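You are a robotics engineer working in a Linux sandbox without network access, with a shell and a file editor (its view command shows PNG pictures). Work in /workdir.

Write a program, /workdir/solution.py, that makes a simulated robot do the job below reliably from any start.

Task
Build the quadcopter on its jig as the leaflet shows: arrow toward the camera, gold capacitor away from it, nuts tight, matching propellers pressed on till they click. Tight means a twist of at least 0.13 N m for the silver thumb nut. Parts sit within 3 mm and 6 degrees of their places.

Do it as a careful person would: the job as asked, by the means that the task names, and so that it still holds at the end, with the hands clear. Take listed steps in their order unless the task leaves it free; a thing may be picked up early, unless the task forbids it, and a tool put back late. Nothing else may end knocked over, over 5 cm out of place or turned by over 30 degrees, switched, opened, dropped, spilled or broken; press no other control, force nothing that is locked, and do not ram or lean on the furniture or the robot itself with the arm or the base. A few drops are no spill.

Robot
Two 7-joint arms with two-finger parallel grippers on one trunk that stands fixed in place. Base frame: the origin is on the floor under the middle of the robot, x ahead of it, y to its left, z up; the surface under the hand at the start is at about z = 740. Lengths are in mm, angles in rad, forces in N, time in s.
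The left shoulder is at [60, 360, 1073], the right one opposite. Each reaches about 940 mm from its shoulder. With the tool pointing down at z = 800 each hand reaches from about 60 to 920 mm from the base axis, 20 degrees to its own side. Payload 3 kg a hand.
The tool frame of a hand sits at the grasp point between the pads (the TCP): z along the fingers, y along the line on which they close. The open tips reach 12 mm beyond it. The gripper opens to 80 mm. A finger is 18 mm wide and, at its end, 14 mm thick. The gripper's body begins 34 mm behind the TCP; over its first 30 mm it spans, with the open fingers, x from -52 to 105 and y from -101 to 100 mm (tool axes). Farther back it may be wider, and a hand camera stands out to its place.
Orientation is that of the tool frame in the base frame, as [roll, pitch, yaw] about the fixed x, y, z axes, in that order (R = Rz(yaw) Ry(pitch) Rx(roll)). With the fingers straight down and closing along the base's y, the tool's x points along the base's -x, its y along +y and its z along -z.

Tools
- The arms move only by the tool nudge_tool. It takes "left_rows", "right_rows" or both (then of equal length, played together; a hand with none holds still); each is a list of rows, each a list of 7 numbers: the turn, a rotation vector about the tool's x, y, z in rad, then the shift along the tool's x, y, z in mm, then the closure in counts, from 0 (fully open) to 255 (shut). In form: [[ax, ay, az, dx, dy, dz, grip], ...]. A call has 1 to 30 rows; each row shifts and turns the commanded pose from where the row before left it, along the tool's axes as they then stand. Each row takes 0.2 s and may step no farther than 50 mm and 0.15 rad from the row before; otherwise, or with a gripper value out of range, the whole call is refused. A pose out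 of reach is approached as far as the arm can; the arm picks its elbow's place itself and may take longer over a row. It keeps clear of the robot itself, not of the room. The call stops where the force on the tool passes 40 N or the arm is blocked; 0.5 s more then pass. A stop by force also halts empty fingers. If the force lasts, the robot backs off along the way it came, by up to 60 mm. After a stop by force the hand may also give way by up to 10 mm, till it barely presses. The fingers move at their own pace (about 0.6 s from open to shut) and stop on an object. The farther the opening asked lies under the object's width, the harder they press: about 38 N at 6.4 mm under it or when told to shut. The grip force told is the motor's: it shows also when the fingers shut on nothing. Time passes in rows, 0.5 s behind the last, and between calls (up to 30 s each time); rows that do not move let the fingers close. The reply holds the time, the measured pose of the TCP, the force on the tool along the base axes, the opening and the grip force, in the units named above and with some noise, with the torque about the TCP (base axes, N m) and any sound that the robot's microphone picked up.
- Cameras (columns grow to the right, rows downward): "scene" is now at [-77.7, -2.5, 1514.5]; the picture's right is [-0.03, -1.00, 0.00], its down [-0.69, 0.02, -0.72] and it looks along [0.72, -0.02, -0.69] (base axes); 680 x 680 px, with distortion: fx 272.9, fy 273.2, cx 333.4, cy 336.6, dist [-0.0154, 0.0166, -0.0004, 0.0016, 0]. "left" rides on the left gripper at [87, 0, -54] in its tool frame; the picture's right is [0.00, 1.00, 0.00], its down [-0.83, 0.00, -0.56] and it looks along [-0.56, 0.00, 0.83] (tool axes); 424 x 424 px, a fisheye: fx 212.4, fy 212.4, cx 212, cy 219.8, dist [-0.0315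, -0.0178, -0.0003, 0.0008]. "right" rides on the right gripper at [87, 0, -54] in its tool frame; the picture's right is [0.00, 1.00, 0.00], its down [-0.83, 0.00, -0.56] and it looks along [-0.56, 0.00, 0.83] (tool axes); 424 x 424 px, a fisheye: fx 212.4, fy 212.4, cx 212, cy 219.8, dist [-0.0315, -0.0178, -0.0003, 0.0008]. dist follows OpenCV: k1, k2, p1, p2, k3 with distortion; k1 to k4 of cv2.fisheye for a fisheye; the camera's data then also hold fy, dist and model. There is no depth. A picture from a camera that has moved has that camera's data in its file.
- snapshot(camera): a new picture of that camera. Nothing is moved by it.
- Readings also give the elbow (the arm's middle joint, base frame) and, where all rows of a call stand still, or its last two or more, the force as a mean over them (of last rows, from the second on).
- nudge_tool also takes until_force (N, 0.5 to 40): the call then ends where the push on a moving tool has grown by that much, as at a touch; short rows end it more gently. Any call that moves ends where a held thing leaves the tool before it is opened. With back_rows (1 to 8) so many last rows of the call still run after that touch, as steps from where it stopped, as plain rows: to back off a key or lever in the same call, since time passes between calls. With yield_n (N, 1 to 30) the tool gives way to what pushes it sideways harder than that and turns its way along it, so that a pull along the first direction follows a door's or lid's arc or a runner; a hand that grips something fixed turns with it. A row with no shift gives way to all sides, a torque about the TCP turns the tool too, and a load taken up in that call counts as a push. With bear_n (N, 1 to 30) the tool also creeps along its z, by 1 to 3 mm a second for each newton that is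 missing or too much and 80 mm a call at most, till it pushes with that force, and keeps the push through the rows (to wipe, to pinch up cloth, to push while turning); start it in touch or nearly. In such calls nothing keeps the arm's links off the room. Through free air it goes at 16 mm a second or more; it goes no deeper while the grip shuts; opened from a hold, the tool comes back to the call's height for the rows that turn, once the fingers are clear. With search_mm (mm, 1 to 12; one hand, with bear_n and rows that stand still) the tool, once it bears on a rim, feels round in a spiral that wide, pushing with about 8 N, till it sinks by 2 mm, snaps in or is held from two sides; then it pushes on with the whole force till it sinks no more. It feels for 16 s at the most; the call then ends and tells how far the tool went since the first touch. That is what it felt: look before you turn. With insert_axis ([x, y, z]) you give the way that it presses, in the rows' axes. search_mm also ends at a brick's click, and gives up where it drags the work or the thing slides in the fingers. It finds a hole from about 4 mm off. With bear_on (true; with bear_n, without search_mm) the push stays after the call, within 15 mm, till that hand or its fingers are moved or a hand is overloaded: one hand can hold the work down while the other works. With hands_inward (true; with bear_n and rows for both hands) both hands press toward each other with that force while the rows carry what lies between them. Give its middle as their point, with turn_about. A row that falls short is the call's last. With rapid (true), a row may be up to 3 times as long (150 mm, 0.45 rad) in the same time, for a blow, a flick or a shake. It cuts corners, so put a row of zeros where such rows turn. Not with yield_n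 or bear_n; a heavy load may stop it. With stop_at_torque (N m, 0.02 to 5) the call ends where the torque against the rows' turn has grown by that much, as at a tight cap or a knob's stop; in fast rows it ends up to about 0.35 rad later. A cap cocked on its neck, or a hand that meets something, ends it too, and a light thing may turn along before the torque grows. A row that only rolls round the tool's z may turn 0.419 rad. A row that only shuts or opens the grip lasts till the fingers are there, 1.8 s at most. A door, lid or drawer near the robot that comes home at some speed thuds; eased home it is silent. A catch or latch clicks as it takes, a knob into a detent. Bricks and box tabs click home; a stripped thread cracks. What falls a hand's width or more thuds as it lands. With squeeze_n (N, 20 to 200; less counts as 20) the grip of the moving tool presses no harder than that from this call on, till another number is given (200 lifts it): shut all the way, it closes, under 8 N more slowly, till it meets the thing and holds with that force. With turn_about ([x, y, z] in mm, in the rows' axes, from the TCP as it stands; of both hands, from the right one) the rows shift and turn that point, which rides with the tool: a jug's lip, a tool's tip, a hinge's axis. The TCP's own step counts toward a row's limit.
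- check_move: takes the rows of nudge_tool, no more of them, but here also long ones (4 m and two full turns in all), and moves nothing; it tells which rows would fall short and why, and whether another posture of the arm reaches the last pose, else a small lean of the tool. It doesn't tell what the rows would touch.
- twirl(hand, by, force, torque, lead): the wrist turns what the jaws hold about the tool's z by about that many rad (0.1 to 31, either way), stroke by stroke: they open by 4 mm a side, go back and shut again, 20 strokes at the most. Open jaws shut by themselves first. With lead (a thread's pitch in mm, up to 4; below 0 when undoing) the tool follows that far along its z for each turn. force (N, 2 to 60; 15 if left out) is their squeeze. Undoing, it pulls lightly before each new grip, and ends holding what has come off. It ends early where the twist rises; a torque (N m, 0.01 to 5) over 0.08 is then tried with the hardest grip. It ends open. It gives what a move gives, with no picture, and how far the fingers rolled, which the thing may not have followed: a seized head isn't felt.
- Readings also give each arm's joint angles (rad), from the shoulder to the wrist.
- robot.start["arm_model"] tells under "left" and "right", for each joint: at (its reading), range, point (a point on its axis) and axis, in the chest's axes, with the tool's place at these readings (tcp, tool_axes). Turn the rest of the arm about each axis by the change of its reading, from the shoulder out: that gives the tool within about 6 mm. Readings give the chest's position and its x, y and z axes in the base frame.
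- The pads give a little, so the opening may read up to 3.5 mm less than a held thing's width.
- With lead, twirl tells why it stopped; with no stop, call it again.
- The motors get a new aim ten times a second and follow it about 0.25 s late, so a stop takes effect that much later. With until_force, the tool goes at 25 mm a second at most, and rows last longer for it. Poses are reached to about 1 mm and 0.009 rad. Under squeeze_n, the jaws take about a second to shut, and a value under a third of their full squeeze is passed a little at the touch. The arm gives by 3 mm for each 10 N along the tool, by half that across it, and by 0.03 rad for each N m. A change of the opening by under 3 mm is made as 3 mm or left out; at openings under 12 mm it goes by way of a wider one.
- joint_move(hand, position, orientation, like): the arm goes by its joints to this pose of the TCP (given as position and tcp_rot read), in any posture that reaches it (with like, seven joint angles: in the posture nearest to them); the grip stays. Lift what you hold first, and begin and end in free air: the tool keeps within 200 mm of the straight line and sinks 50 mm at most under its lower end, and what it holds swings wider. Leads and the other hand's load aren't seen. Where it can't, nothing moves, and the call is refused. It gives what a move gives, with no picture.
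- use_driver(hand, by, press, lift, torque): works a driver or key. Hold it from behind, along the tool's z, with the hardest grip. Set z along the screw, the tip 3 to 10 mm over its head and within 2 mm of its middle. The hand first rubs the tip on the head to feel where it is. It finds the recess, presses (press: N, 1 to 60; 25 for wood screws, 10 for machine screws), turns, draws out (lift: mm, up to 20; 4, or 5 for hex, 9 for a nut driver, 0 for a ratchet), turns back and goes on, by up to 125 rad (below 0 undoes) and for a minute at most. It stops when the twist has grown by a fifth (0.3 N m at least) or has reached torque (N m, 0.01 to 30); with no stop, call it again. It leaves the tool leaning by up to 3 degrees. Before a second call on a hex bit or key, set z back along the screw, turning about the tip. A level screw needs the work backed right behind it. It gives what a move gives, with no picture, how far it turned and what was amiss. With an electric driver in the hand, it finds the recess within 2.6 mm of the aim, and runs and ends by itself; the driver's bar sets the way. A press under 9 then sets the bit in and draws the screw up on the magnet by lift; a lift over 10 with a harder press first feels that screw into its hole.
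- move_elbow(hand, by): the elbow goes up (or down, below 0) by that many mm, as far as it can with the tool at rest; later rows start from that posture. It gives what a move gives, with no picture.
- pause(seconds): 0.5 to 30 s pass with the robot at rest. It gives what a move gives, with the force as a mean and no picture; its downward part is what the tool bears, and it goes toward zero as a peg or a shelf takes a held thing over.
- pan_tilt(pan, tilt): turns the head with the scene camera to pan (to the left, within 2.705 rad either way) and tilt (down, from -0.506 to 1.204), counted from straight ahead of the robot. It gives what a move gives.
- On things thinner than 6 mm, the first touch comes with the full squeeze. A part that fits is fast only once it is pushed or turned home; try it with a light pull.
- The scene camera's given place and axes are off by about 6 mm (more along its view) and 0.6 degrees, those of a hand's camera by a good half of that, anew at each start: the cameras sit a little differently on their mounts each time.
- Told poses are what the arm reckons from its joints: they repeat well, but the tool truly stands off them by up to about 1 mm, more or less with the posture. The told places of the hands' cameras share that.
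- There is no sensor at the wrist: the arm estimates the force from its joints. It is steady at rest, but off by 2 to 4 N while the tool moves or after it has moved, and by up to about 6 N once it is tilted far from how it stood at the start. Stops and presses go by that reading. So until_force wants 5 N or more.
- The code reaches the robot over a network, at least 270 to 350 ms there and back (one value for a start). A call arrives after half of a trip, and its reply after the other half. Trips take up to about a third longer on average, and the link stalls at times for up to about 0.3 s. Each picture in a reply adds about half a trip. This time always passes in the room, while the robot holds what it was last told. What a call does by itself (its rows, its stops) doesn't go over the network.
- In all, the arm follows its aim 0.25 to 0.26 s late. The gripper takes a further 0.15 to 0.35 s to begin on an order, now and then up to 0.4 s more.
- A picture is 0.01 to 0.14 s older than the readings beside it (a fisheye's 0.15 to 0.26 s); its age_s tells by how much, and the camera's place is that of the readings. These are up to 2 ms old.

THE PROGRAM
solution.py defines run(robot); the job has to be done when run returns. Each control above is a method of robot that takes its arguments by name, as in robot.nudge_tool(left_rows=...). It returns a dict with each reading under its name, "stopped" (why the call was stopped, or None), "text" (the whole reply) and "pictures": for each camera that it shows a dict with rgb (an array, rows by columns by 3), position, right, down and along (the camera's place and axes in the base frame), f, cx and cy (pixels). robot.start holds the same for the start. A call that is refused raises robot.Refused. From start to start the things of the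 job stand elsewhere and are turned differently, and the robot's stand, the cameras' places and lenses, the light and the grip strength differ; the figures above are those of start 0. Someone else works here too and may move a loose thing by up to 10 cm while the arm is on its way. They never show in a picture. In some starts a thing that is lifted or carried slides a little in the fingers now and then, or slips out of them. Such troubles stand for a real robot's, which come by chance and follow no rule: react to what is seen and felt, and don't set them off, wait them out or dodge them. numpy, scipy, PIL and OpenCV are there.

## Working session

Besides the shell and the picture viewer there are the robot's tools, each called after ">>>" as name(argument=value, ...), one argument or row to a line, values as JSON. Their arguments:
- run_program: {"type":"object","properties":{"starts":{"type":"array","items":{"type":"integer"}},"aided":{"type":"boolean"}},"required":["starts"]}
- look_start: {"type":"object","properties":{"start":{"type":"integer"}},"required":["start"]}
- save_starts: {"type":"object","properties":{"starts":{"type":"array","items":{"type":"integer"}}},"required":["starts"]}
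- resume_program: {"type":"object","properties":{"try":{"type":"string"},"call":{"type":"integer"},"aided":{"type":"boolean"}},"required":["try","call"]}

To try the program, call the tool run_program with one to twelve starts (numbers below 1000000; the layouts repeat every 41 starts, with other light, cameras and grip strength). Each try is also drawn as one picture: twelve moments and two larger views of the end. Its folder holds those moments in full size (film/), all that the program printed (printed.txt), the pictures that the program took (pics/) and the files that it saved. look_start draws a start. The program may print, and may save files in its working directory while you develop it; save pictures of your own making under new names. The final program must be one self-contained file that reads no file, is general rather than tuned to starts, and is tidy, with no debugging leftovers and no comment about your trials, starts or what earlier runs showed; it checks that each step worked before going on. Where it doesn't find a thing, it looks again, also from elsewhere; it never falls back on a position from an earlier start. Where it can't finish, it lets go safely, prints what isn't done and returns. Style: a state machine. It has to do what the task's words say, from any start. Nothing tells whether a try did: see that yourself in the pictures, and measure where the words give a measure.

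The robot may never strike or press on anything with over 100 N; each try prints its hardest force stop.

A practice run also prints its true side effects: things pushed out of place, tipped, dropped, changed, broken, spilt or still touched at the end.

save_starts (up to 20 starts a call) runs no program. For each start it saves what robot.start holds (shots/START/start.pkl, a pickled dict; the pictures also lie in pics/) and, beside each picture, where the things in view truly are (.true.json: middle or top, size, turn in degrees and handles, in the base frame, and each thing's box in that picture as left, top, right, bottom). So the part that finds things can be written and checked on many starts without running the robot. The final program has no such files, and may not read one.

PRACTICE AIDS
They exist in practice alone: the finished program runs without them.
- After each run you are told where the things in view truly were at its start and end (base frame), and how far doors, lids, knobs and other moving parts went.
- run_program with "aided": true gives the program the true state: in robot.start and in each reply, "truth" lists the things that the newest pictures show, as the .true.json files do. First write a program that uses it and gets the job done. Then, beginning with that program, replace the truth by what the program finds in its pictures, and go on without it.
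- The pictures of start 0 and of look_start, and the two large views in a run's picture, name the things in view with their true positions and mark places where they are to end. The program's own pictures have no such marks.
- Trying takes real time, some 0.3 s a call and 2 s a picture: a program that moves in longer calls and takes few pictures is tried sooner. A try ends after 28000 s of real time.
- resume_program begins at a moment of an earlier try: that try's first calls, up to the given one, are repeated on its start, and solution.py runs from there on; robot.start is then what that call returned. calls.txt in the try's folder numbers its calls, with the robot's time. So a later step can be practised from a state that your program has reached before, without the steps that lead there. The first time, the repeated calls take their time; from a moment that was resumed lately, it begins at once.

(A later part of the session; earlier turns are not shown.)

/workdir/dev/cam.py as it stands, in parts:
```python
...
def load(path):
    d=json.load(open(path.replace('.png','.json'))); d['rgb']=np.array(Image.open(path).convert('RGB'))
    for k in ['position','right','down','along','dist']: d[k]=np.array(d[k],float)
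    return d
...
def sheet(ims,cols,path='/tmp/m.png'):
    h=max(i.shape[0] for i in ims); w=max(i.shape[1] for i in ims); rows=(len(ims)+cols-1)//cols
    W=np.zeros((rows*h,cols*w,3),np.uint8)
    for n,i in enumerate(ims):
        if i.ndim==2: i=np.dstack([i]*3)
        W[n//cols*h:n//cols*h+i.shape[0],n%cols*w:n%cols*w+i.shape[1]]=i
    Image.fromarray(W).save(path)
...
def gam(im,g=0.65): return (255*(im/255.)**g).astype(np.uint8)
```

```bash
cd /workdir; cat dev/shapes0.py dev/shapes1.py dev/base.py dev/lib.py dev/cam.py
```

```text
from lib import *
JP=dict(bh=49.5,bz=16,ph=42,pc=8,pz=19,wi=42.5,wo=47.5,wx=22.5,wz=22,t0=15,t1=26,lw=10,lz=4,p0=112.7,p1=134.8,pw=11,padz=15.5,
  g0=51,g1=73,gw=8,gz0=19,gz=28,r1=76,rw=11,c0=-74.5,c1=-52.5,ci=10.5,co=14,cz=41,f1=-76,fw=14,bolt=32.5,br=2.2,tr=2.5,tz=58,btop=67,pin=15.25,pr=1.5,ptop=46.5)
def jig(P):
    g=type('G',(),P)
    s=[box(-g.bh,g.bh,-g.bh,g.bh,0,g.bz,'grey'),rounded_square(g.ph,g.pc,g.bz,g.pz,'black'),
       box(40,g.r1,-g.rw,g.rw,g.bz,g.pz,'black'),box(g.f1,-40,-g.fw,g.fw,g.bz,g.pz,'black'),box(g.g0,g.g1,-g.gw,g.gw,g.gz0,g.gz,'gold'),
       box(-74,-53,-10,10,20,40,'black'),box(-86,-74,-7,7,22,37,'vague')]
    for sy in (1,-1):
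        s+=[box(-g.wx,g.wx,sy*g.wi,sy*g.wo,g.bz,g.wz,'grey'),box(g.c0,g.c1,sy*g.ci,sy*g.co,g.pz,g.cz,'amber')]
        for sx in (1,-1):
            T=flat(0,0,0,np.arctan2(sy,sx))
            s+=[box(sx*g.wi,sx*g.wo,sy*g.t0,sy*g.t1,g.bz,g.wz,'grey'),box(50,g.p0+1,-g.lw,g.lw,0,g.lz,'grey').moved(T),box(g.p0,g.p1,-g.pw,g.pw,0,g.padz,'grey').moved(T),
                rod(sx*g.bolt,sy*g.bolt,g.br,g.pz,g.tz,'vague',sides=12),rod(sx*g.bolt,sy*g.bolt,g.tr,g.tz,g.btop,'steel',sides=12),rod(sx*g.pin,sy*g.pin,g.pr,g.pz,g.pz+14,'vague',sides=12),rod(sx*g.pin,sy*g.pin,g.pr,g.pz+14,g.ptop,'steel',sides=12)]
    return s
FP=dict(w=8.75,pady=7.6,padz0=-3.6,tip=12,platey=13,lw0=9,lo0=14,lz0=-3.6,li0=6.5,lw1=10.5,lo1=23,li1=15.5,lz1=-20.5,bo=23,bi=10.3,bw=10.5,hx=18,hz=-31.5,padin=1.5,tipp=12,wp=8.75)
def hand(P,gap):
    g=type('G',(),P); s=[box(-g.hx,g.hx,-100,100,-90,g.hz,'finger')]
    for sy in (1,-1):
        y=lambda v: sy*(gap/2+v)
        ring=lambda w,a,b,z:[(-w,y(a),z),(w,y(a),z),(w,y(b),z),(-w,y(b),z)]
        s+=[box(-g.w,g.w,y(3),y(g.pady),g.padz0,g.tip,'pad'),box(-g.w-.05,g.w+.05,y(0),y(3),g.padz0-.05,g.tip+.05,'vague'),box(-g.wp,g.wp,y(g.pady),y(g.platey),g.lz0,g.tipp,'finger'),
            Solid(ring(g.lw0,g.li0,g.lo0,g.lz0),ring(g.lw1,g.li1,g.lo1,g.lz1),'finger'),box(-g.bw,g.bw,y(g.bi),y(g.bo),-34,g.lz1,'finger')]
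    return s
TABLE=(np.eye(4),[box(545,1250,-650,650,700,740,'table')])
from shapes0 import *
def G(P): return type('G',(),P)
def arm(P,col='green'):
    g=G(P)
    return [prism([(g.x0,-g.w0),(-10,-g.w1),(-10,g.w1),(g.x0,g.w0)],0,g.t,'black'),box(g.a0,g.a1,-g.aw,g.aw,-.1,g.at,col),rod(0,0,g.mr,0,g.t,'black'),rod(0,0,g.sr,g.t,g.b0,'black'),
      rod(0,0,g.br,g.b0,g.b1,col),rod(0,0,g.br,g.b1,g.b2,col,g.br2),rod(0,0,g.shr,g.b2,g.sh,'steel',sides=12),rod(0,0,10.5,g.b2,g.b2+.05,'vague',sides=12),
      rod(g.h1,0,g.r1,g.t,g.t+.02,'hole',sides=16),rod(g.h2,0,g.r2,g.t,g.t+.02,'hole',sides=16)]
def prop(P,col='green'):
    g=G(P); s=[rod(0,0,g.r,0,g.z1,col),rod(0,0,g.r,g.z1,17,col,g.r2),rod(0,0,g.r2,17,19,col,g.r3),rod(0,0,g.r3,19,g.z3,col,2)]
    xs=[7,14,23,34,45,55,g.L]; ws=[g.w0,g.w1,g.w2,g.w3,g.w4,g.w5,g.w6]
    o=list(zip(xs,ws))+[(x,-w) for x,w in zip(xs,ws)][::-1]
    b=prism(o,-.4,.4,col,True)
    return s+[b.moved(flat(0,0,g.bz,a)@spin((g.pitch*(1 if col=='green' else -1)/10,0,0))) for a in (0,np.pi)]
def sleeve(P,col=0):
    g=G(P); return [rod(0,0,g.r,0,g.h,'red'),rod(0,0,g.hr,g.h,g.h+.02,'hole',sides=16)]
def nut(P,col=0):
    g=G(P); return [rod(0,0,g.cr,0,g.z0,'vague'),rod(0,0,g.r,g.z0,g.h-.1,'vague'),rod(0,0,g.r,g.h-.1,g.h,'silver'),rod(0,0,g.hr,g.h,g.h+.02,'hole',sides=16)]
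def grom(g): return [s for x in (-g.p,g.p) for y in (-g.p,g.p) for s in (rod(x,y,g.gr,0,g.gh,'gold',sides=16),rod(x,y,g.hr,g.gh,g.gh+.02,'hole',sides=12))]
def esc(P,col=0):
    g=G(P); return [rounded_square(g.w,g.c,g.z0,g.z1,'blue'),box(-g.sx,g.sx,-g.sy,g.sy,g.z1,g.sz,'white'),rod(0,0,g.cr,-g.cl,g.cl,'gold',sides=16).moved(pose((g.cx,0,g.cz))@spin((np.pi/2,0,0)))]+grom(g)
def fc(P,col=0):
    g=G(P); return [rounded_square(g.w,g.c,g.z0,g.z1,'board'),box(-g.sx,g.sx,g.s0,g.s1,g.z1,g.sz,'white'),box(-g.sx,g.sx,-g.s1,-g.s0,g.z1,g.sz,'white'),
        box(g.a1,g.a0,-g.aw,g.aw,g.z1,g.z1+.2,'white'),prism([(g.a1,-g.hw),(g.a1,g.hw),(g.a2,0)],g.z1,g.z1+.2,'white'),box(g.k0,g.k1,-g.kw,g.kw,g.z1,g.z1+.8,'black')]+grom(g)
def plate(P,col=0):
    g=G(P); return [rounded_square(g.w,g.c,0,g.t,'black'),rod(0,0,g.r,g.t,g.z1,'white'),rod(0,0,g.r,g.z1,g.h,'white',g.r-1)]+[rod(x,y,g.hr,g.t,g.t+.02,'vague',sides=16) for x in (-g.p,g.p) for y in (-g.p,g.p)]
PARTS={'arm':(arm,dict(x0=-112,w0=7,w1=7,t=6,a0=-44,a1=-28,aw=7.3,at=6.2,mr=14,sr=13.5,b0=18,br=14,b1=22,b2=23.5,br2=12.5,shr=2.3,sh=32,h1=-79,h2=-103,r1=2.5,r2=1.8)),
'prop':(prop,dict(r=8.5,z1=13,r2=7.3,r3=4.5,z3=20,L=63,w0=3,w1=6,w2=7.8,w3=8,w4=7,w5=4.6,w6=1.2,bz=8,pitch=4)),
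'sleeve':(sleeve,dict(r=6,h=30,hr=2.6)),'nut':(nut,dict(cr=5.5,z0=5,r=9.3,h=15,hr=2.5)),
'esc':(esc,dict(w=21,c=3,z0=3.5,z1=5,sx=10,sy=21,sz=9,cr=4,cl=9,cx=25,cz=5,p=15.25,gr=3.3,gh=9,hr=1.8)),
'fc':(fc,dict(w=19.5,c=3,z0=3.5,z1=5,sx=7.5,s0=13.5,s1=19.5,sz=9,a0=6,a1=-5,a2=-16,aw=3,hw=8,k0=8,k1=16,kw=4,p=15.25,gr=3.3,gh=9,hr=1.8)),
'plate':(plate,dict(w=41,c=7,t=3,r=11,z1=14,h=15,p=32,hr=2.6))}
import numpy as np, cv2, pickle, time, json
from scipy.spatial.transform import Rotation as Rot

def rpy(v): return Rot.from_euler('xyz', v).as_matrix()
def down(yaw, pitch=0.0):
    # yaw = heading of the camera's view (0: looks ahead)
    return Rot.from_euler('z', yaw).as_matrix() @ Rot.from_euler('y', -pitch).as_matrix() @ np.diag([-1.,1.,-1.])
class Arm:
    def __init__(s, robot, side, state):
        s.r=robot; s.side=side; s.st=state; s.grip=0
    @property
    def p(s): return np.array(s.st[s.side+'_position'],float)
    @property
    def R(s): return rpy(s.st[s.side+'_tcp_rot'])
    def rows(s,p,R,step=45,astep=0.14,grip=None,p0=None,R0=None):
        p0=s.p if p0 is None else p0; R0=s.R if R0 is None else R0
        g=s.grip if grip is None else grip
        rv=Rot.from_matrix(R0.T@R).as_rotvec()
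        n=max(1,int(np.ceil(max(np.linalg.norm(p-p0)/step,np.linalg.norm(rv)/astep))))
        out=[]; Rc=R0
        for i in range(n):
            d=Rc.T@((p-p0)/n)
            out.append([*(rv/n),*d,g]); Rc=Rc@Rot.from_rotvec(rv/n).as_matrix()
        return [[float(v) for v in r] for r in out]
    def send(s,rows,**k):
        res=s.r.nudge_tool(**{s.side+'_rows':rows},**k); s.st.update(res); s.grip=rows[-1][6]; return res
    def go(s,p,R=None,**k):
        R=s.R if R is None else R
        rows=s.rows(np.array(p,float),R)
        for i in range(0,len(rows),30): res=s.send(rows[i:i+30],**k)
        return res
    def look(s,campos,R):
        return s.go(np.array(campos,float)-R@np.array([87,0,-54.]),R)
import sys,pickle,glob,json
for _f in ('a_geom','b_models','c_vision'): exec(compile(open(f'/workdir/src/{_f}.py').read(),_f,'exec'),globals())
from PIL import Image
from cam import sheet,gam,load
np.set_printoptions(precision=2,suppress=True,linewidth=170)
def show(view,edges,crop=None,k=4,place=None,flip=True,wire=None):
    if crop is None:
        P=np.vstack([e.pixels for e in edges]) if edges else wire; lo=np.maximum(P.min(0)-12,0).astype(int); hi=np.minimum(P.max(0)+12,423).astype(int); crop=(lo[0],lo[1],hi[0],hi[1])
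    im=gam(np.clip(view.rgb[crop[1]:crop[3],crop[0]:crop[2]]*190,0,255),0.75); im=cv2.resize(im,None,fx=k,fy=k,interpolation=cv2.INTER_CUBIC)
    f=lambda p:tuple(np.round((p-crop[:2]+.5)*k-.5).astype(int))
    if wire is not None:
        for p in wire: cv2.circle(im,f(p),0,(255,0,255),-1)
    for n,e in enumerate(edges):
        er=e.errors(place[n]) if place is not None else np.zeros(len(e.pixels))
        for p,nn,d in zip(e.pixels,e.normals,er):
            cv2.line(im,f(p),f(p+d*nn),(255,0,0),1); cv2.circle(im,f(p+d*nn),0,(0,255,0) if abs(d)<.5 else (255,255,0),-1)
    return im[::-1,::-1] if flip else im
def wire(view,place,solids,others=[]):
    e=Edges.__new__(Edges); e.view=view; e._sample(place,solids)
    e._keep(view.inside(e.pixels))
    d,_=view.cast(view.rays(e.pixels),[(place,solids)]+others)
    return e.pixels[d>length(apply(place,e.points)-view.camera[:3,3])-0.4]
import numpy as np, cv2, json, pickle
from PIL import Image
def load(path):
    d=json.load(open(path.replace('.png','.json'))); d['rgb']=np.array(Image.open(path).convert('RGB'))
    for k in ['position','right','down','along','dist']: d[k]=np.array(d[k],float)
    return d
def axes(c):
    M=np.array([c['right'],c['down'],c['along']]).T
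    u,_,vt=np.linalg.svd(M); return u@vt
def proj(c,P):
    P=np.asarray(P,float); q=(P-c['position'])@axes(c); x,y,z=q[...,0],q[...,1],q[...,2]; k=c['dist']
    if c['model']=='fisheye':
        r=np.hypot(x,y)+1e-9; t=np.arctan2(r,z); t2=t*t; s=t*(1+t2*(k[0]+t2*(k[1]+t2*(k[2]+t2*k[3]))))/r
        return np.stack([c['f']*x*s+c['cx'],c['fy']*y*s+c['cy']],-1)
    x=x/z;y=y/z;r2=x*x+y*y;s=1+k[0]*r2+k[1]*r2*r2+k[4]*r2**3
    return np.stack([c['f']*(x*s+2*k[2]*x*y+k[3]*(r2+2*x*x))+c['cx'],c['fy']*(y*s+k[2]*(r2+2*y*y)+2*k[3]*x*y)+c['cy']],-1)
def ray(c,uv):
    uv=np.asarray(uv,float); k=c['dist']
    if c['model']=='fisheye':
        x=(uv[...,0]-c['cx'])/c['f']; y=(uv[...,1]-c['cy'])/c['fy']; td=np.hypot(x,y)+1e-9; t=td.copy()
        for _ in range(15):
            t2=t*t; t=td/(1+t2*(k[0]+t2*(k[1]+t2*(k[2]+t2*k[3]))))
        d=np.stack([x/td*np.sin(t),y/td*np.sin(t),np.cos(t)],-1)
    else:
        K=np.array([[c['f'],0,c['cx']],[0,c['fy'],c['cy']],[0,0,1]])
        n=cv2.undistortPoints(uv.reshape(-1,1,2),K,np.array(k)).reshape(uv.shape)
        d=np.concatenate([n,np.ones(n.shape[:-1]+(1,))],-1); d/=np.linalg.norm(d,axis=-1,keepdims=True)
    return d@axes(c).T
def hit(c,uv,z):
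    d=ray(c,uv); return c['position']+d*((z-c['position'][2])/d[...,2])[...,None]
def tri(obs):
    A=np.zeros((3,3));b=np.zeros(3)
    for c,uv in obs:
        d=ray(c,uv);M=np.eye(3)-np.outer(d,d);A+=M;b+=M@c['position']
    return np.linalg.solve(A,b)
def plane(c,o,ex,ey,nx,ny,res,interp=cv2.INTER_CUBIC):
    i,j=np.meshgrid(np.arange(nx)-nx/2,np.arange(ny)-ny/2)
    P=np.asarray(o,float)+res*(i[...,None]*np.asarray(ex,float)+j[...,None]*np.asarray(ey,float))
    uv=proj(c,P).astype(np.float32)
    return cv2.remap(c['rgb'],uv[...,0],uv[...,1],interp)
def persp(c,target,half_mm,n=800):
    t=np.asarray(target,float); d=t-c['position']; d/=np.linalg.norm(d)
    ex=np.cross(d,[0,0,1.]); 
    if np.linalg.norm(ex)<0.05: ex=np.array([0,-1.,0])
    ex/=np.linalg.norm(ex); ey=np.cross(d,ex)
    return plane(c,t,ex,ey,n,n,2*half_mm/n)
def sheet(ims,cols,path='/tmp/m.png'):
    h=max(i.shape[0] for i in ims); w=max(i.shape[1] for i in ims); rows=(len(ims)+cols-1)//cols
    W=np.zeros((rows*h,cols*w,3),np.uint8)
    for n,i in enumerate(ims):
        if i.ndim==2: i=np.dstack([i]*3)
        W[n//cols*h:n//cols*h+i.shape[0],n%cols*w:n%cols*w+i.shape[1]]=i
    Image.fromarray(W).save(path)
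def grid(im,x0,y0,scale,step=10):
    im=np.ascontiguousarray(im).copy()
    h,w=im.shape[:2]
    for u in range(int(np.ceil(x0/step))*step,int(x0+w/scale),step):
        X=int((u-x0+0.5)*scale); cv2.line(im,(X,0),(X,8),(255,255,0),1)
        if u%(2*step)==0: cv2.putText(im,str(u),(X-12,22),0,0.4,(255,255,0),1)
        for v in range(int(np.ceil(y0/step))*step,int(y0+h/scale),step):
            Y=int((v-y0+0.5)*scale); im[max(Y-1,0):Y+1,max(X-1,0):X+1]=(255,0,255)
    for v in range(int(np.ceil(y0/step))*step,int(y0+h/scale),step):
        Y=int((v-y0+0.5)*scale); cv2.line(im,(0,Y),(8,Y),(255,255,0),1)
        if v%(2*step)==0: cv2.putText(im,str(v),(10,Y+4),0,0.4,(255,255,0),1)
    return im
def gam(im,g=0.65): return (255*(im/255.)**g).astype(np.uint8)
```

View /workdir/start0/pics/000_scene.png

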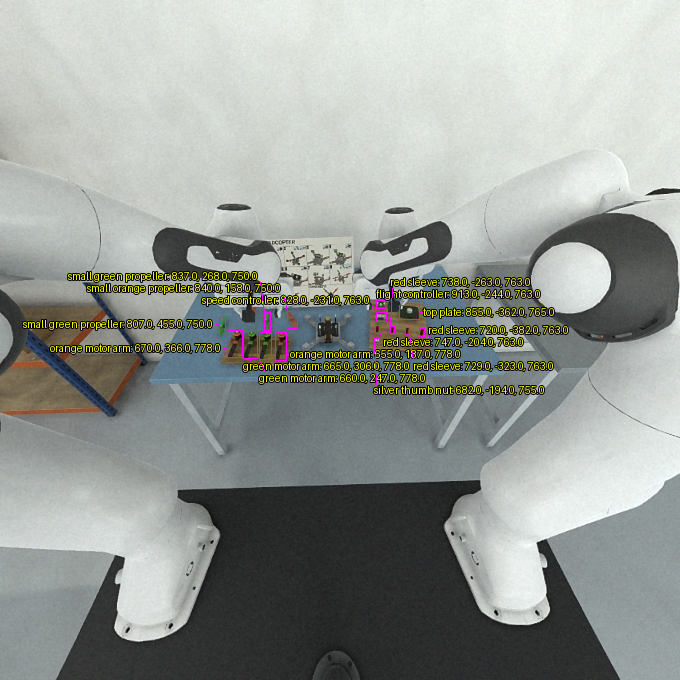

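```bash
cd /workdir; cat dev/fit0.py dev/fit1.py dev/e2.py dev/e3.py; ls runs/007_start1 runs/007_start1/pics | head -80; python3 -c "
import pickle
s=pickle.load(open('shots/0/start.pkl','rb'))
print(s.keys()); print(s['arm_model']); print(s['text'])"; cat shots/0/*scene*.true.json 2>/dev/null | head -c 3000; ls shots/0 shots/0/pics
```

```text
from shapes0 import *
import scipy.sparse as sp, scipy.sparse.linalg as spl, os
data=[]
for s in (1,5,8):
    for e in pickle.load(open(f'../runs/006_start{s}/log.pkl','rb')):
        if e['tag']!='hand' and e['st'][e['side']+'_finger_gap']>5: data.append((s,e['side'],e['tag'],View(e['cam'],e['st'][e['side']+'_finger_gap'])))
if os.path.exists('fit0.pkl'):
    jp,fp,HE,JG,OF=pickle.load(open('fit0.pkl','rb')); JP.update({k:v for k,v in jp.items() if k in JP}); FP.update({k:v for k,v in fp.items() if k in FP}); OF=OF if len(OF)==len(data) else [np.zeros(6) for _ in data]; sched=[6,4,3,2.5,2,2]; HF=pickle.load(open('hf.pkl','rb')) if os.path.exists('hf.pkl') else {k:v.copy() for k,v in HE.items()}
else:
    HE={(s,h):np.zeros(6) for s in (1,5,8) for h in ('left','right')}; JG={s:np.zeros(4) for s in (1,5,8)}; OF=[np.zeros(6) for _ in data]; sched=[12,10,8,6,4,3,3,2]
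JP0,FP0=dict(JP),dict(FP)
jk=list(JP); fk=[k for k in FP if k not in('tip',)]
def cor(s): return np.vstack([x.corners for x in s])
def pts(e,C): return C[e.starts]+e.shares[:,None]*(C[e.ends]-C[e.starts])
jpose=lambda j: flat(750+j[0],j[1],740+j[2],j[3])
for it,reach in enumerate(sched):
    shape=reach<=6
    J=jig(JP); CJ=cor(J); dCJ=[(cor(jig({**JP,k:JP[k]+.01}))-CJ)/.01 for k in jk]
    idx={}; n=len(jk)+len(fk)
    for k in HE: idx[k]=n; n+=6
    for k in JG: idx[k]=n; n+=4
    for k in HE: idx['f',k]=n; n+=6
    for i in range(len(data)): idx['v',i]=n; n+=6
    N=np.zeros((n,n)); b=np.zeros(n); stat=[]; keep=[]
    for i,(s,h,tag,v) in enumerate(data):
        H=hand(FP,v.gap); CH=cor(H)
        tool=lambda o: pose(o[:3])@v.tool@spin(o[3:])
        T=tool(OF[i]); v.camera=T@MOUNT@step(HF[s,h])
        ef=Edges(v,T,H,[],reach); v.camera=T@MOUNT@step(HE[s,h]); ej=Edges(v,jpose(JG[s]),J,[(T,H),TABLE],reach) if tag=='jig' else None
        keep.append((ef,ej,T,jpose(JG[s])))
        def rf(he=HF[s,h],C=CH): return ((v.pixels(pts(ef,C),MOUNT@step(he))-ef.pixels)*ef.normals).sum(1)
        def rj(he=HE[s,h],C=CJ,j=JG[s],o=OF[i]): return ((v.pixels(apply(jpose(j),pts(ej,C)),tool(o)@MOUNT@step(he))-ej.pixels)*ej.normals).sum(1)
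        E6=np.eye(6)*1e-5
        r=rf(); cols=[(idx['f',(s,h)]+k,(rf(he=HF[s,h]+E6[k])-r)/1e-5) for k in range(6)]
        if shape: cols+=[(len(jk)+m,(rf(C=cor(hand({**FP,k:FP[k]+.01},v.gap)))-r)/.01) for m,k in enumerate(fk)]
        blocks=[(r,cols,ef.weights*(1 if tag=='finger' else .3))]
        if ej is not None:
            r=rj(); cols=[(idx[s,h]+k,(rj(he=HE[s,h]+E6[k])-r)/1e-5) for k in range(6)]+[(idx['v',i]+k,(rj(o=OF[i]+E6[k])-r)/1e-5) for k in range(6)]+[(idx[s]+k,(rj(j=JG[s]+E6[k,:4])-r)/1e-5) for k in range(4)]
            if shape: cols+=[(m,(rj(C=CJ+.01*d)-r)/.01) for m,d in enumerate(dCJ)]
            blocks.append((r,cols,ej.weights)); stat.append((len(r),ej.expected,np.median(abs(r)),len(blocks[0][0]),ef.expected,np.median(abs(blocks[0][0]))))
        for r,cols,w in blocks:
            I=np.array([c[0] for c in cols]); A=np.array([c[1] for c in cols]).T; w=w/(1+(r/max(reach/2.5,.7))**2)**2
            N[np.ix_(I,I)]+=A.T@(w[:,None]*A); b[I]+=A.T@(w*r)
    x=np.concatenate([[JP[k]-JP0[k] for k in jk],[FP[k]-FP0[k] for k in fk],*HE.values(),*JG.values(),*HF.values(),*OF])
    sg=np.concatenate([np.ones(len(jk)+len(fk))*3,*[[3,3,3,.01,.01,.01]]*6,*[[5,5,5,.02]]*3,*[[3,3,3,.01,.01,.01]]*6,*[[.4,.4,.4,.001,.001,.001]]*len(data)])
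    d=-np.linalg.solve(N+np.diag(1/sg**2),b+x/sg**2)
    for m,k in enumerate(jk): JP[k]+=d[m]
    for m,k in enumerate(fk): FP[k]+=d[len(jk)+m]
    for k in HE: HE[k]=HE[k]+d[idx[k]:idx[k]+6]
    for k in HF: HF[k]=HF[k]+d[idx['f',k]:idx['f',k]+6]
    for k in JG: JG[k]=JG[k]+d[idx[k]:idx[k]+4]
    OF=[o+d[idx['v',i]:idx['v',i]+6] for i,o in enumerate(OF)]
    print(reach,np.mean(stat,0))
pickle.dump((JP,FP,HE,JG,OF),open('fit0.pkl','wb'))
print({k:round(float(v),2) for k,v in JP.items()}); print({k:round(float(v),2) for k,v in FP.items()})
for k,v in HE.items(): print(k,v[:3],np.degrees(v[3:]),HF[k][:3],np.degrees(HF[k][3:]))
pickle.dump(HF,open('hf.pkl','wb'))
for k,v in JG.items(): print(k,v[:3],np.degrees(v[3:]))
for i,d in enumerate(data):
    if d[2]=='jig' and d[0]==1: print(d[1],OF[i][:3],np.degrees(OF[i][3:]), OF[i+30][:3],np.degrees(OF[i+30][3:]))
ims=[]
for i in (0,2,3,30,32,33):
    s,h,_,v=data[i]; v.camera=keep[i][2]@MOUNT@step(HF[s,h]); ims.append(show(v,[keep[i][0]],(50,260,260,375),4,keep[i][2:],wire=wire(v,keep[i][2],hand(FP,v.gap))))
sheet(ims,2)
from shapes1 import *
JP_,FP_,HE,_,_=pickle.load(open('fit0.pkl','rb')); FP.update(FP_)
def cor(s): return np.vstack([x.corners for x in s])
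def pts(e,C): return C[e.starts]+e.shares[:,None]*(C[e.ends]-C[e.starts])
NAMES={'arm':('motor arm',['arm']),'prop':('propeller',['small green propeller','small orange propeller']),'sleeve':('sleeve',['sleeve']),'nut':('nut',['nut']),'esc':('speed',['speed controller']),'fc':('flight',['flight controller']),'plate':('top plate',['top plate'])}
def tpose(kind,t):
    yaw=np.radians(t['yaw'])+(np.pi/2 if kind in('esc','fc','plate') else 0)
    return flat(*t['centre'][:2],t['foot_top_z'][0],yaw)@pose(({'arm':49,'esc':-4}.get(kind,0),0,0))
tn={}; ims=[]
for kind in sys.argv[1:]:
    fn,P=PARTS[kind]; P0=dict(P); ks=list(P); obj=[]
    for s in (1,5,8):
        log=[e for e in pickle.load(open(f'../runs/007_start{s}/log.pkl','rb')) if e['tag'] in NAMES[kind][1]]
        for t in log[0]['truth']:
            if NAMES[kind][0] not in t['name']: continue
            vs=[]
            for e in log:
                v=View(e['cam'],80); v.camera=v.camera@step(HE[s,e['side']])
                if length(v.camera[:3,3]-t['centre'])<170 and v.inside(v.pixels(np.array(t['centre'])),10): vs.append(v)
            if len(vs)>=3: obj.append([tpose(kind,t),np.zeros(4),vs,t['name'].replace('small ','').split()[0]])
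    H=hand(FP,80); op=lambda o,x: o[0]@flat(*x)
    for reach in (6,5,4,3,2.5,2,2):
        n=len(ks)+4*len(obj); N=np.zeros((n,n)); b=np.zeros(n); st=[]; keep=[]
        for i,o in enumerate(obj):
            S=fn(P,o[3]); C=cor(S); dC=[(cor(fn({**P,k:P[k]+.01},o[3]))-C)/.01 for k in ks]
            for v in o[2]:
                e=Edges(v,op(o,o[1]),S,[(v.tool,H)],reach)
                if len(e.points)<5: continue
                keep.append((e,op(o,o[1]),S))
                f=lambda C=C,x=o[1]:((v.pixels(apply(op(o,x),pts(e,C)))-e.pixels)*e.normals).sum(1)
                r=f(); A=np.array([(f(C=C+.01*d)-r)/.01*(reach<6) for d in dC]+[(f(x=o[1]+d)-r)/1e-5 for d in np.eye(4)*1e-5]).T
                I=np.r_[:len(ks),len(ks)+4*i:len(ks)+4*i+4]; w=e.weights/(1+(r/max(reach/2.5,.7))**2)**2
                N[np.ix_(I,I)]+=A.T@(w[:,None]*A); b[I]+=A.T@(w*r); st.append((len(r),e.expected,np.median(abs(r))))
        x=np.concatenate([[P[k]-P0[k] for k in ks],*[o[1] for o in obj]]); sg=np.concatenate([np.ones(len(ks))*1.0,*[[3,3,3,.05]]*len(obj)])
        d=-np.linalg.solve(N+np.diag(1/sg**2),b+x/sg**2)
        for m,k in enumerate(ks): P[k]+=d[m]
        for i,o in enumerate(obj): o[1]=o[1]+d[len(ks)+4*i:len(ks)+4*i+4]
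    print(kind,np.mean(st,0),{k:round(float(v),2) for k,v in P.items()}); X=np.array([o[1] for o in obj]); print('   pose',len(obj),X.mean(0),X.std(0))
    keep.sort(key=lambda k:-len(k[0].points))
    for e,T,S in (keep[0],keep[len(keep)//3]):
        im=show(e.view,[e],None,5,[T],wire=wire(e.view,T,S)); f=480/max(im.shape); ims.append(cv2.resize(im,None,fx=f,fy=f,interpolation=cv2.INTER_AREA))
    for e,T,S in keep:
        for sd,sg in ((0,-2),(1,2)):
            t=tint(e.view.colours((e.pixels+sg*e.normals)[:,None])[:,0])
            for m in set(e.sides[:,sd]): tn.setdefault((kind if m==UNKNOWN else '',m),[]).append(t[e.sides[:,sd]==m])
sheet(ims,4)
for (k,m),t in tn.items():
    t=np.vstack(t).astype(float); print((STUFFS+['bg'])[m],k,len(t),np.median(t,0).round(3).tolist(),t.std(0).round(3).tolist())
def run(robot):
    st=dict(robot.start); L=Arm(robot,'left',st); R=Arm(robot,'right',st)
    log=[]
    def S(A,tag):
        st.update(robot.pause(seconds=0.5))
        r=robot.snapshot(camera=A.side); c=r['pictures'][A.side]
        log.append(dict(tag=tag,side=A.side,cam=c,st={k:v for k,v in st.items() if k.startswith(('left_','right_','chest'))}))
        pickle.dump(log,open('log.pkl','wb'))
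    def G(A,g):
        r=A.send([[0,0,0,0,0,0,g]]*2); print(g,r[A.side+'_finger_gap'])
    L.go([640,200,950],down(0)); R.go([620,-200,1000],down(0))
    R.look([620,-150,920],down(1.57,0.9))
    L.go([660,130,900],down(0)); S(R,'hand')
    L.go([620,110,900],down(-0.785)); S(R,'hand')
    L.go([620,40,900],down(1.57)); S(R,'hand')
    G(L,255); S(R,'hand'); G(L,0)
    L.go([620,200,950],down(0)); R.go([620,-200,1000],down(0.5)); R.go([620,-300,1000],down(0))
    for A,sg in ((L,1),(R,-1)):
        A.go([600,0,900],down(0))
        A.go([585,0,810],down(sg*0.0,0.0))
        A.go([600,sg*100,900]); A.go([600,sg*540,900]); A.go([660,sg*560,830],down(0))
        for g in (0,64,128,192,255):
            G(A,g); S(A,'finger')
        G(A,0)
        A.go([660,sg*560,920]); A.go([660,sg*100,920])
        for yaw,pitch,cp in ((0,0,[620,0,890]),(0,0,[690,0,890]),(0,0.35,[660,0,880]),(0,0.3,[740,0,900]),(-0.8,0,[680,70,890]),(-1.57,0,[750,110,890]),(-1.57,0,[750,50,890]),(-2.3,0.0,[800,70,890]),(-1.2,0,[700,100,960]),(0.8,0,[680,-50,890]),(1.57,0,[740,-60,890])):
            A.look([cp[0],cp[1]*sg,cp[2]],down(yaw*sg,pitch)); S(A,'jig')
        A.go([700,0,950],down(0)); A.go([600,sg*300,1000],down(0))
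def run(robot):
    st=dict(robot.start); L=Arm(robot,'left',st); R=Arm(robot,'right',st)
    log=[]; truth=robot.start['truth']
    def S(A,tag):
        p=robot.pause(seconds=0.5); st.update(p)
        r=robot.snapshot(camera=A.side); c=r['pictures'][A.side]
        log.append(dict(tag=tag,side=A.side,cam=c,truth=truth,st={k:v for k,v in st.items() if k.startswith(('left_','right_','chest'))}))
        pickle.dump(log,open('log.pkl','wb'))
    def views(A,t,tag,spec):
        c=np.array(t,float)
        for yaw,pitch,back,h in spec:
            Rr=down(yaw,pitch); cp=c-back*np.array([np.cos(yaw),np.sin(yaw),0]); cp[2]=h
            A.look(cp,Rr); S(A,tag)
        A.go(A.p+[-30,0,40])
    T=lambda n:[t for t in truth if t['name']==n]
    L.go([600,300,1000],down(0)); R.go([600,-300,1000],down(0))
    for A,sg in ((L,1),(R,-1)):
        A.go([600,0,900],down(0)); A.send([[0,0,0,0,0,0,255]]*2)
        for p in ([600,0,760],[750,0,778]):
            A.go([p[0],p[1],840]); A.go(p)
            r=A.send([[0,0,0,0,0,1.5,255]]*14,until_force=6); q=robot.pause(seconds=0.5); st.update(q)
            print(A.side,p,r['stopped'],r[A.side+'_position'],r[A.side+'_force'],A.p,q.get(A.side+'_force'))
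            A.go([p[0],p[1],850])
        A.send([[0,0,0,0,0,0,0]]*2); A.go([600,sg*300,1000],down(0))
    a=sorted(T('green motor arm'),key=lambda t:t['centre'][1])[0]['centre']
    views(L,a,'arm',[(0,0,70,880),(0,0,10,880),(0,0.5,110,840),(-1.57,0,20,880),(-1.57,0.4,110,850),(-2.6,0,40,880)])
    L.go([650,300,950],down(-1.3)); L.go([650,300,950],down(0))
    for n in ('small green propeller','small orange propeller'):
        a=sorted(T(n),key=lambda t:np.hypot(t['centre'][0]-60,t['centre'][1]-360))[0]['centre']
        views(L,a,n,[(0,0.3,60,850),(0,0.3,10,850),(-1.4,0,10,850),(-1.4,0.5,90,805),(1.2,0,60,850)]); L.go([700,300,930],down(0))
    L.go([600,300,1000],down(0))
    a=sorted(T('red sleeve'),key=lambda t:t['centre'][1])[2]['centre']
    views(R,a,'sleeve',[(0,0,10,860),(0,0,80,860),(0,0.5,100,810),(1.3,0,60,860)]); R.go([650,-300,930],down(0))
    views(R,T('silver thumb nut')[0]['centre'],'nut',[(0,0,10,860),(0,0,70,850),(0,0.5,90,800),(-1.3,0,60,860)]); R.go([650,-300,930],down(0))
    for n in ('speed controller','flight controller','top plate'):
        views(R,T(n)[0]['centre'],n,[(0,0.3,70,850),(0,0.5,20,850),(0,0.5,100,820),(1.2,0.3,50,850),(-1.2,0.3,50,850)]); R.go([700,-300,930],down(0))
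    R.go([600,-300,1000],down(0))
runs/007_start1:
calls.txt
film
film.png
log.pkl
pics
printed.txt
solution.py

runs/007_start1/pics:
000_left.json
000_left.png
000_right.json
000_right.png
000_scene.json
000_scene.png
042_left.json
042_left.png
045_left.json
045_left.png
049_left.json
049_left.png
053_left.json
053_left.png
056_left.json
056_left.png
060_left.json
060_left.png
068_left.json
068_left.png
071_left.json
071_left.png
075_left.json
075_left.png
079_left.json
079_left.png
083_left.json
083_left.png
089_left.json
089_left.png
093_left.json
093_left.png
096_left.json
096_left.png
100_left.json
100_left.png
104_left.json
104_left.png
111_right.json
111_right.png
115_right.json
115_right.png
118_right.json
118_right.png
122_right.json
122_right.png
127_right.json
127_right.png
131_right.json
131_right.png
134_right.json
134_right.png
138_right.json
138_right.png
144_right.json
144_right.png
147_right.json
147_right.png
150_right.json
150_right.png
154_right.json
154_right.png
157_right.json
157_right.png
163_right.json
163_right.png
166_right.json
166_right.png
169_right.json
169_right.png
dict_keys(['stopped', 'text', 'clock', 'left_position', 'left_tcp_rot', 'left_force', 'left_moment', 'left_finger_gap', 'left_gripper_force', 'left_joint angles', 'left_elbow', 'right_position', 'right_tcp_rot', 'right_force', 'right_moment', 'right_finger_gap', 'right_gripper_force', 'right_joint angles', 'right_elbow', 'chest position', 'chest axes', 'head pan, tilt', 'pictures', 'arm_model'])
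{'left': {'at': [0.27419, -0.16162, 0.09355, 2.31954, 0.01902, 0.98314, 0.35465], 'range': [[-2.86234, 2.86234], [-1.72788, 1.72788], [-2.86234, 2.86234], [0.10472, 3.03687], [-2.86234, 2.86234], [-0.57596, 3.12414], [-3.64774, 2.07694]], 'point': [[60.0, 360.0, 0.0], [60.0, 360.0, 0.0], [11.0, 373.8, 311.9], [87.0, 344.4, 325.1], [428.8, 215.5, 180.8], [428.8, 215.5, 180.8], [511.2, 184.7, 73.8]], 'axis': [[0.0, 0.0, -1.0], [0.2708, 0.9626, 0.0], [0.1549, -0.0436, -0.987], [0.3584, 0.9334, 0.015], [-0.7799, 0.2905, 0.5544], [0.3486, 0.9373, -0.0007], [0.0004, 0.0006, 1.0]], 'slides': [False, False, False, False, False, False, False], 'tcp': [511.2, 184.7, -26.2], 'tool_axes': [[-1.0, 0.0015, 0.0004], [0.0015, 1.0, -0.0006], [-0.0004, -0.0006, -1.0]]}, 'right': {'at': [0.23492, 0.09861, 0.10036, 2.11935, -0.01274, 0.92485, 0.34191], 'range': [[-2.86234, 2.86234], [-1.72788, 1.72788], [-2.86234, 2.86234], [0.10472, 3.03687], [-2.86234, 2.86234], [-0.57596, 3.12414], [-3.64774, 2.07694]], 'point': [[60.0, -360.0, 0.0], [60.0, -360.0, 0.0], [90.2, -352.8, 314.5], [167.8, -325.7, 306.4], [503.6, -207.1, 140.9], [503.6, -207.1, 140.9], [586.4, -177.6, 33.8]], 'axis': [[0.0, 0.0, 1.0], [-0.2328, 0.9725, 0.0], [0.0957, 0.0229, 0.9951], [-0.3287, 0.9444, 0.0099], [0.7518, 0.2679, -0.6025], [-0.336, 0.9419, -0.0003], [-0.0006, -0.0006, -1.0]], 'slides': [False, False, False, False, False, False, False], 'tcp': [586.4, -177.6, -66.2], 'tool_axes': [[-1.0, -0.0007, 0.0006], [-0.0007, 1.0, -0.0006], [-0.0006, -0.0006, -1.0]]}}
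clock: 0.0
left_position: [511.3, 184.6, 1046.7]
left_tcp_rot: [3.141, 0.0, 3.14]
left_force: [0.0, 0.0, 0.0]
left_moment: [0.0, 0.0, 0.0]
left_finger_gap: 79.9
left_gripper_force: 0.1
left_joint angles: [0.274, -0.162, 0.094, 2.32, 0.019, 0.983, 0.354]
left_elbow: [87.1, 344.1, 1398.1]
right_position: [586.4, -177.8, 1006.8]
right_tcp_rot: [3.141, 0.0, 3.141]
right_force: [0.0, 0.0, 0.0]
right_moment: [0.0, 0.0, 0.0]
right_finger_gap: 79.9
right_gripper_force: 0.1
right_joint angles: [0.236, 0.098, 0.101, 2.119, -0.012, 0.925, 0.342]
right_elbow: [167.9, -326.1, 1379.0]
chest position: [0.2, -0.0, 1073.0]
chest axes: [[1.0, -0.0004, 0.0], [0.0004, 1.0, 0.0], [0.0, 0.0, 1.0]]
head pan, tilt: [-0.028, 0.766]
shots/0:
pics
start.pkl

shots/0/pics:
000_left.json
000_left.png
000_left.true.json
000_right.json
000_right.png
000_right.true.json
000_scene.json
000_scene.png
000_scene.true.json
```

```bash
cd /workdir/dev; export OMP_NUM_THREADS=1; cat > /tmp/v.py <<'E'
import sys; sys.path.insert(0,'/workdir/dev')
from cam import *
ims=[cv2.resize(gam(load(f'/workdir/shots/0/pics/000_{h}.png')['rgb'],0.8)[::-1,::-1],None,fx=1.8,fy=1.8,interpolation=cv2.INTER_CUBIC) for h in ('left','right')]
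L=pickle.load(open('/workdir/runs/006_start1/log.pkl','rb'))
J=[e for e in L if e['tag']=='jig']
ims+=[cv2.resize(gam(J[i]['cam']['rgb'],0.8)[::-1,::-1],None,fx=1.8,fy=1.8,interpolation=cv2.INTER_CUBIC) for i in (1,3)]
sheet(ims,2)
E
python3 /tmp/v.py; cat ../shots/0/pics/000_scene.true.json | python3 -c "
import json,sys
d=json.load(sys.stdin)
for t in (d if isinstance(d,list) else d['things']): print(t)"
```

```text
{'name': 'orange motor arm', 'centre': [670.0, 366.0, 778.0], 'size': [126.0, 28.0, 33.0], 'yaw': -5.0, 'tilt': 0, 'foot_top_z': [762.0, 795.0], 'box': [227, 330, 242, 357]}
{'name': 'green motor arm', 'centre': [665.0, 306.0, 778.0], 'size': [126.0, 28.0, 33.0], 'yaw': -5.0, 'tilt': 0, 'foot_top_z': [762.0, 795.0], 'box': [243, 331, 257, 358]}
{'name': 'orange motor arm', 'centre': [655.0, 187.0, 778.0], 'size': [126.0, 28.0, 33.0], 'yaw': -5.0, 'tilt': 0, 'foot_top_z': [762.0, 795.0], 'box': [275, 332, 286, 360]}
{'name': 'green motor arm', 'centre': [660.0, 247.0, 778.0], 'size': [126.0, 28.0, 33.0], 'yaw': -5.0, 'tilt': 0, 'foot_top_z': [762.0, 795.0], 'box': [259, 332, 271, 359]}
{'name': 'speed controller', 'centre': [828.0, -231.0, 763.0], 'size': [42.0, 50.0, 10.0], 'yaw': -98.0, 'tilt': 0, 'foot_top_z': [758.0, 767.0], 'box': [376, 312, 386, 321]}
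{'name': 'flight controller', 'centre': [913.0, -244.0, 763.0], 'size': [39.0, 39.0, 10.0], 'yaw': -98.0, 'tilt': 0, 'foot_top_z': [758.0, 767.0], 'box': [376, 300, 385, 308]}
{'name': 'top plate', 'centre': [855.0, -362.0, 765.0], 'size': [82.0, 82.0, 15.0], 'yaw': -98.0, 'tilt': 0, 'foot_top_z': [758.0, 773.0], 'box': [399, 305, 419, 319]}
{'name': 'red sleeve', 'centre': [747.0, -204.0, 763.0], 'size': [12.0, 12.0, 30.0], 'yaw': -98.0, 'tilt': 0, 'foot_top_z': [748.0, 778.0], 'box': [375, 325, 379, 333]}
{'name': 'red sleeve', 'centre': [738.0, -263.0, 763.0], 'size': [12.0, 12.0, 30.0], 'yaw': -98.0, 'tilt': 0, 'foot_top_z': [748.0, 778.0], 'box': [390, 326, 394, 333]}
{'name': 'red sleeve', 'centre': [729.0, -323.0, 763.0], 'size': [12.0, 12.0, 30.0], 'yaw': -98.0, 'tilt': 0, 'foot_top_z': [748.0, 778.0], 'box': [405, 327, 409, 334]}
{'name': 'red sleeve', 'centre': [720.0, -382.0, 763.0], 'size': [12.0, 12.0, 30.0], 'yaw': -98.0, 'tilt': 0, 'foot_top_z': [748.0, 778.0], 'box': [419, 328, 424, 336]}
{'name': 'small orange propeller', 'centre': [893.0, 338.0, 750.0], 'size': [126.0, 17.0, 20.0], 'yaw': 6.0, 'tilt': 0, 'foot_top_z': [740.0, 760.0]}
{'name': 'small green propeller', 'centre': [807.0, 455.0, 750.0], 'size': [126.0, 17.0, 20.0], 'yaw': 6.0, 'tilt': 0, 'foot_top_z': [740.0, 760.0], 'box': [219, 317, 225, 337]}
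{'name': 'small orange propeller', 'centre': [840.0, 158.0, 750.0], 'size': [126.0, 17.0, 20.0], 'yaw': 24.0, 'tilt': 0, 'foot_top_z': [740.0, 760.0], 'box': [287, 311, 297, 328]}
{'name': 'small green propeller', 'centre': [837.0, 268.0, 750.0], 'size': [126.0, 17.0, 20.0], 'yaw': 16.0, 'tilt': 0, 'foot_top_z': [740.0, 760.0], 'box': [264, 312, 270, 330]}
{'name': 'silver thumb nut', 'centre': [682.0, -194.0, 755.0], 'size': [19.0, 19.0, 15.0], 'yaw': 172.0, 'tilt': 0, 'foot_top_z': [748.0, 763.0], 'box': [374, 338, 379, 343]}
```

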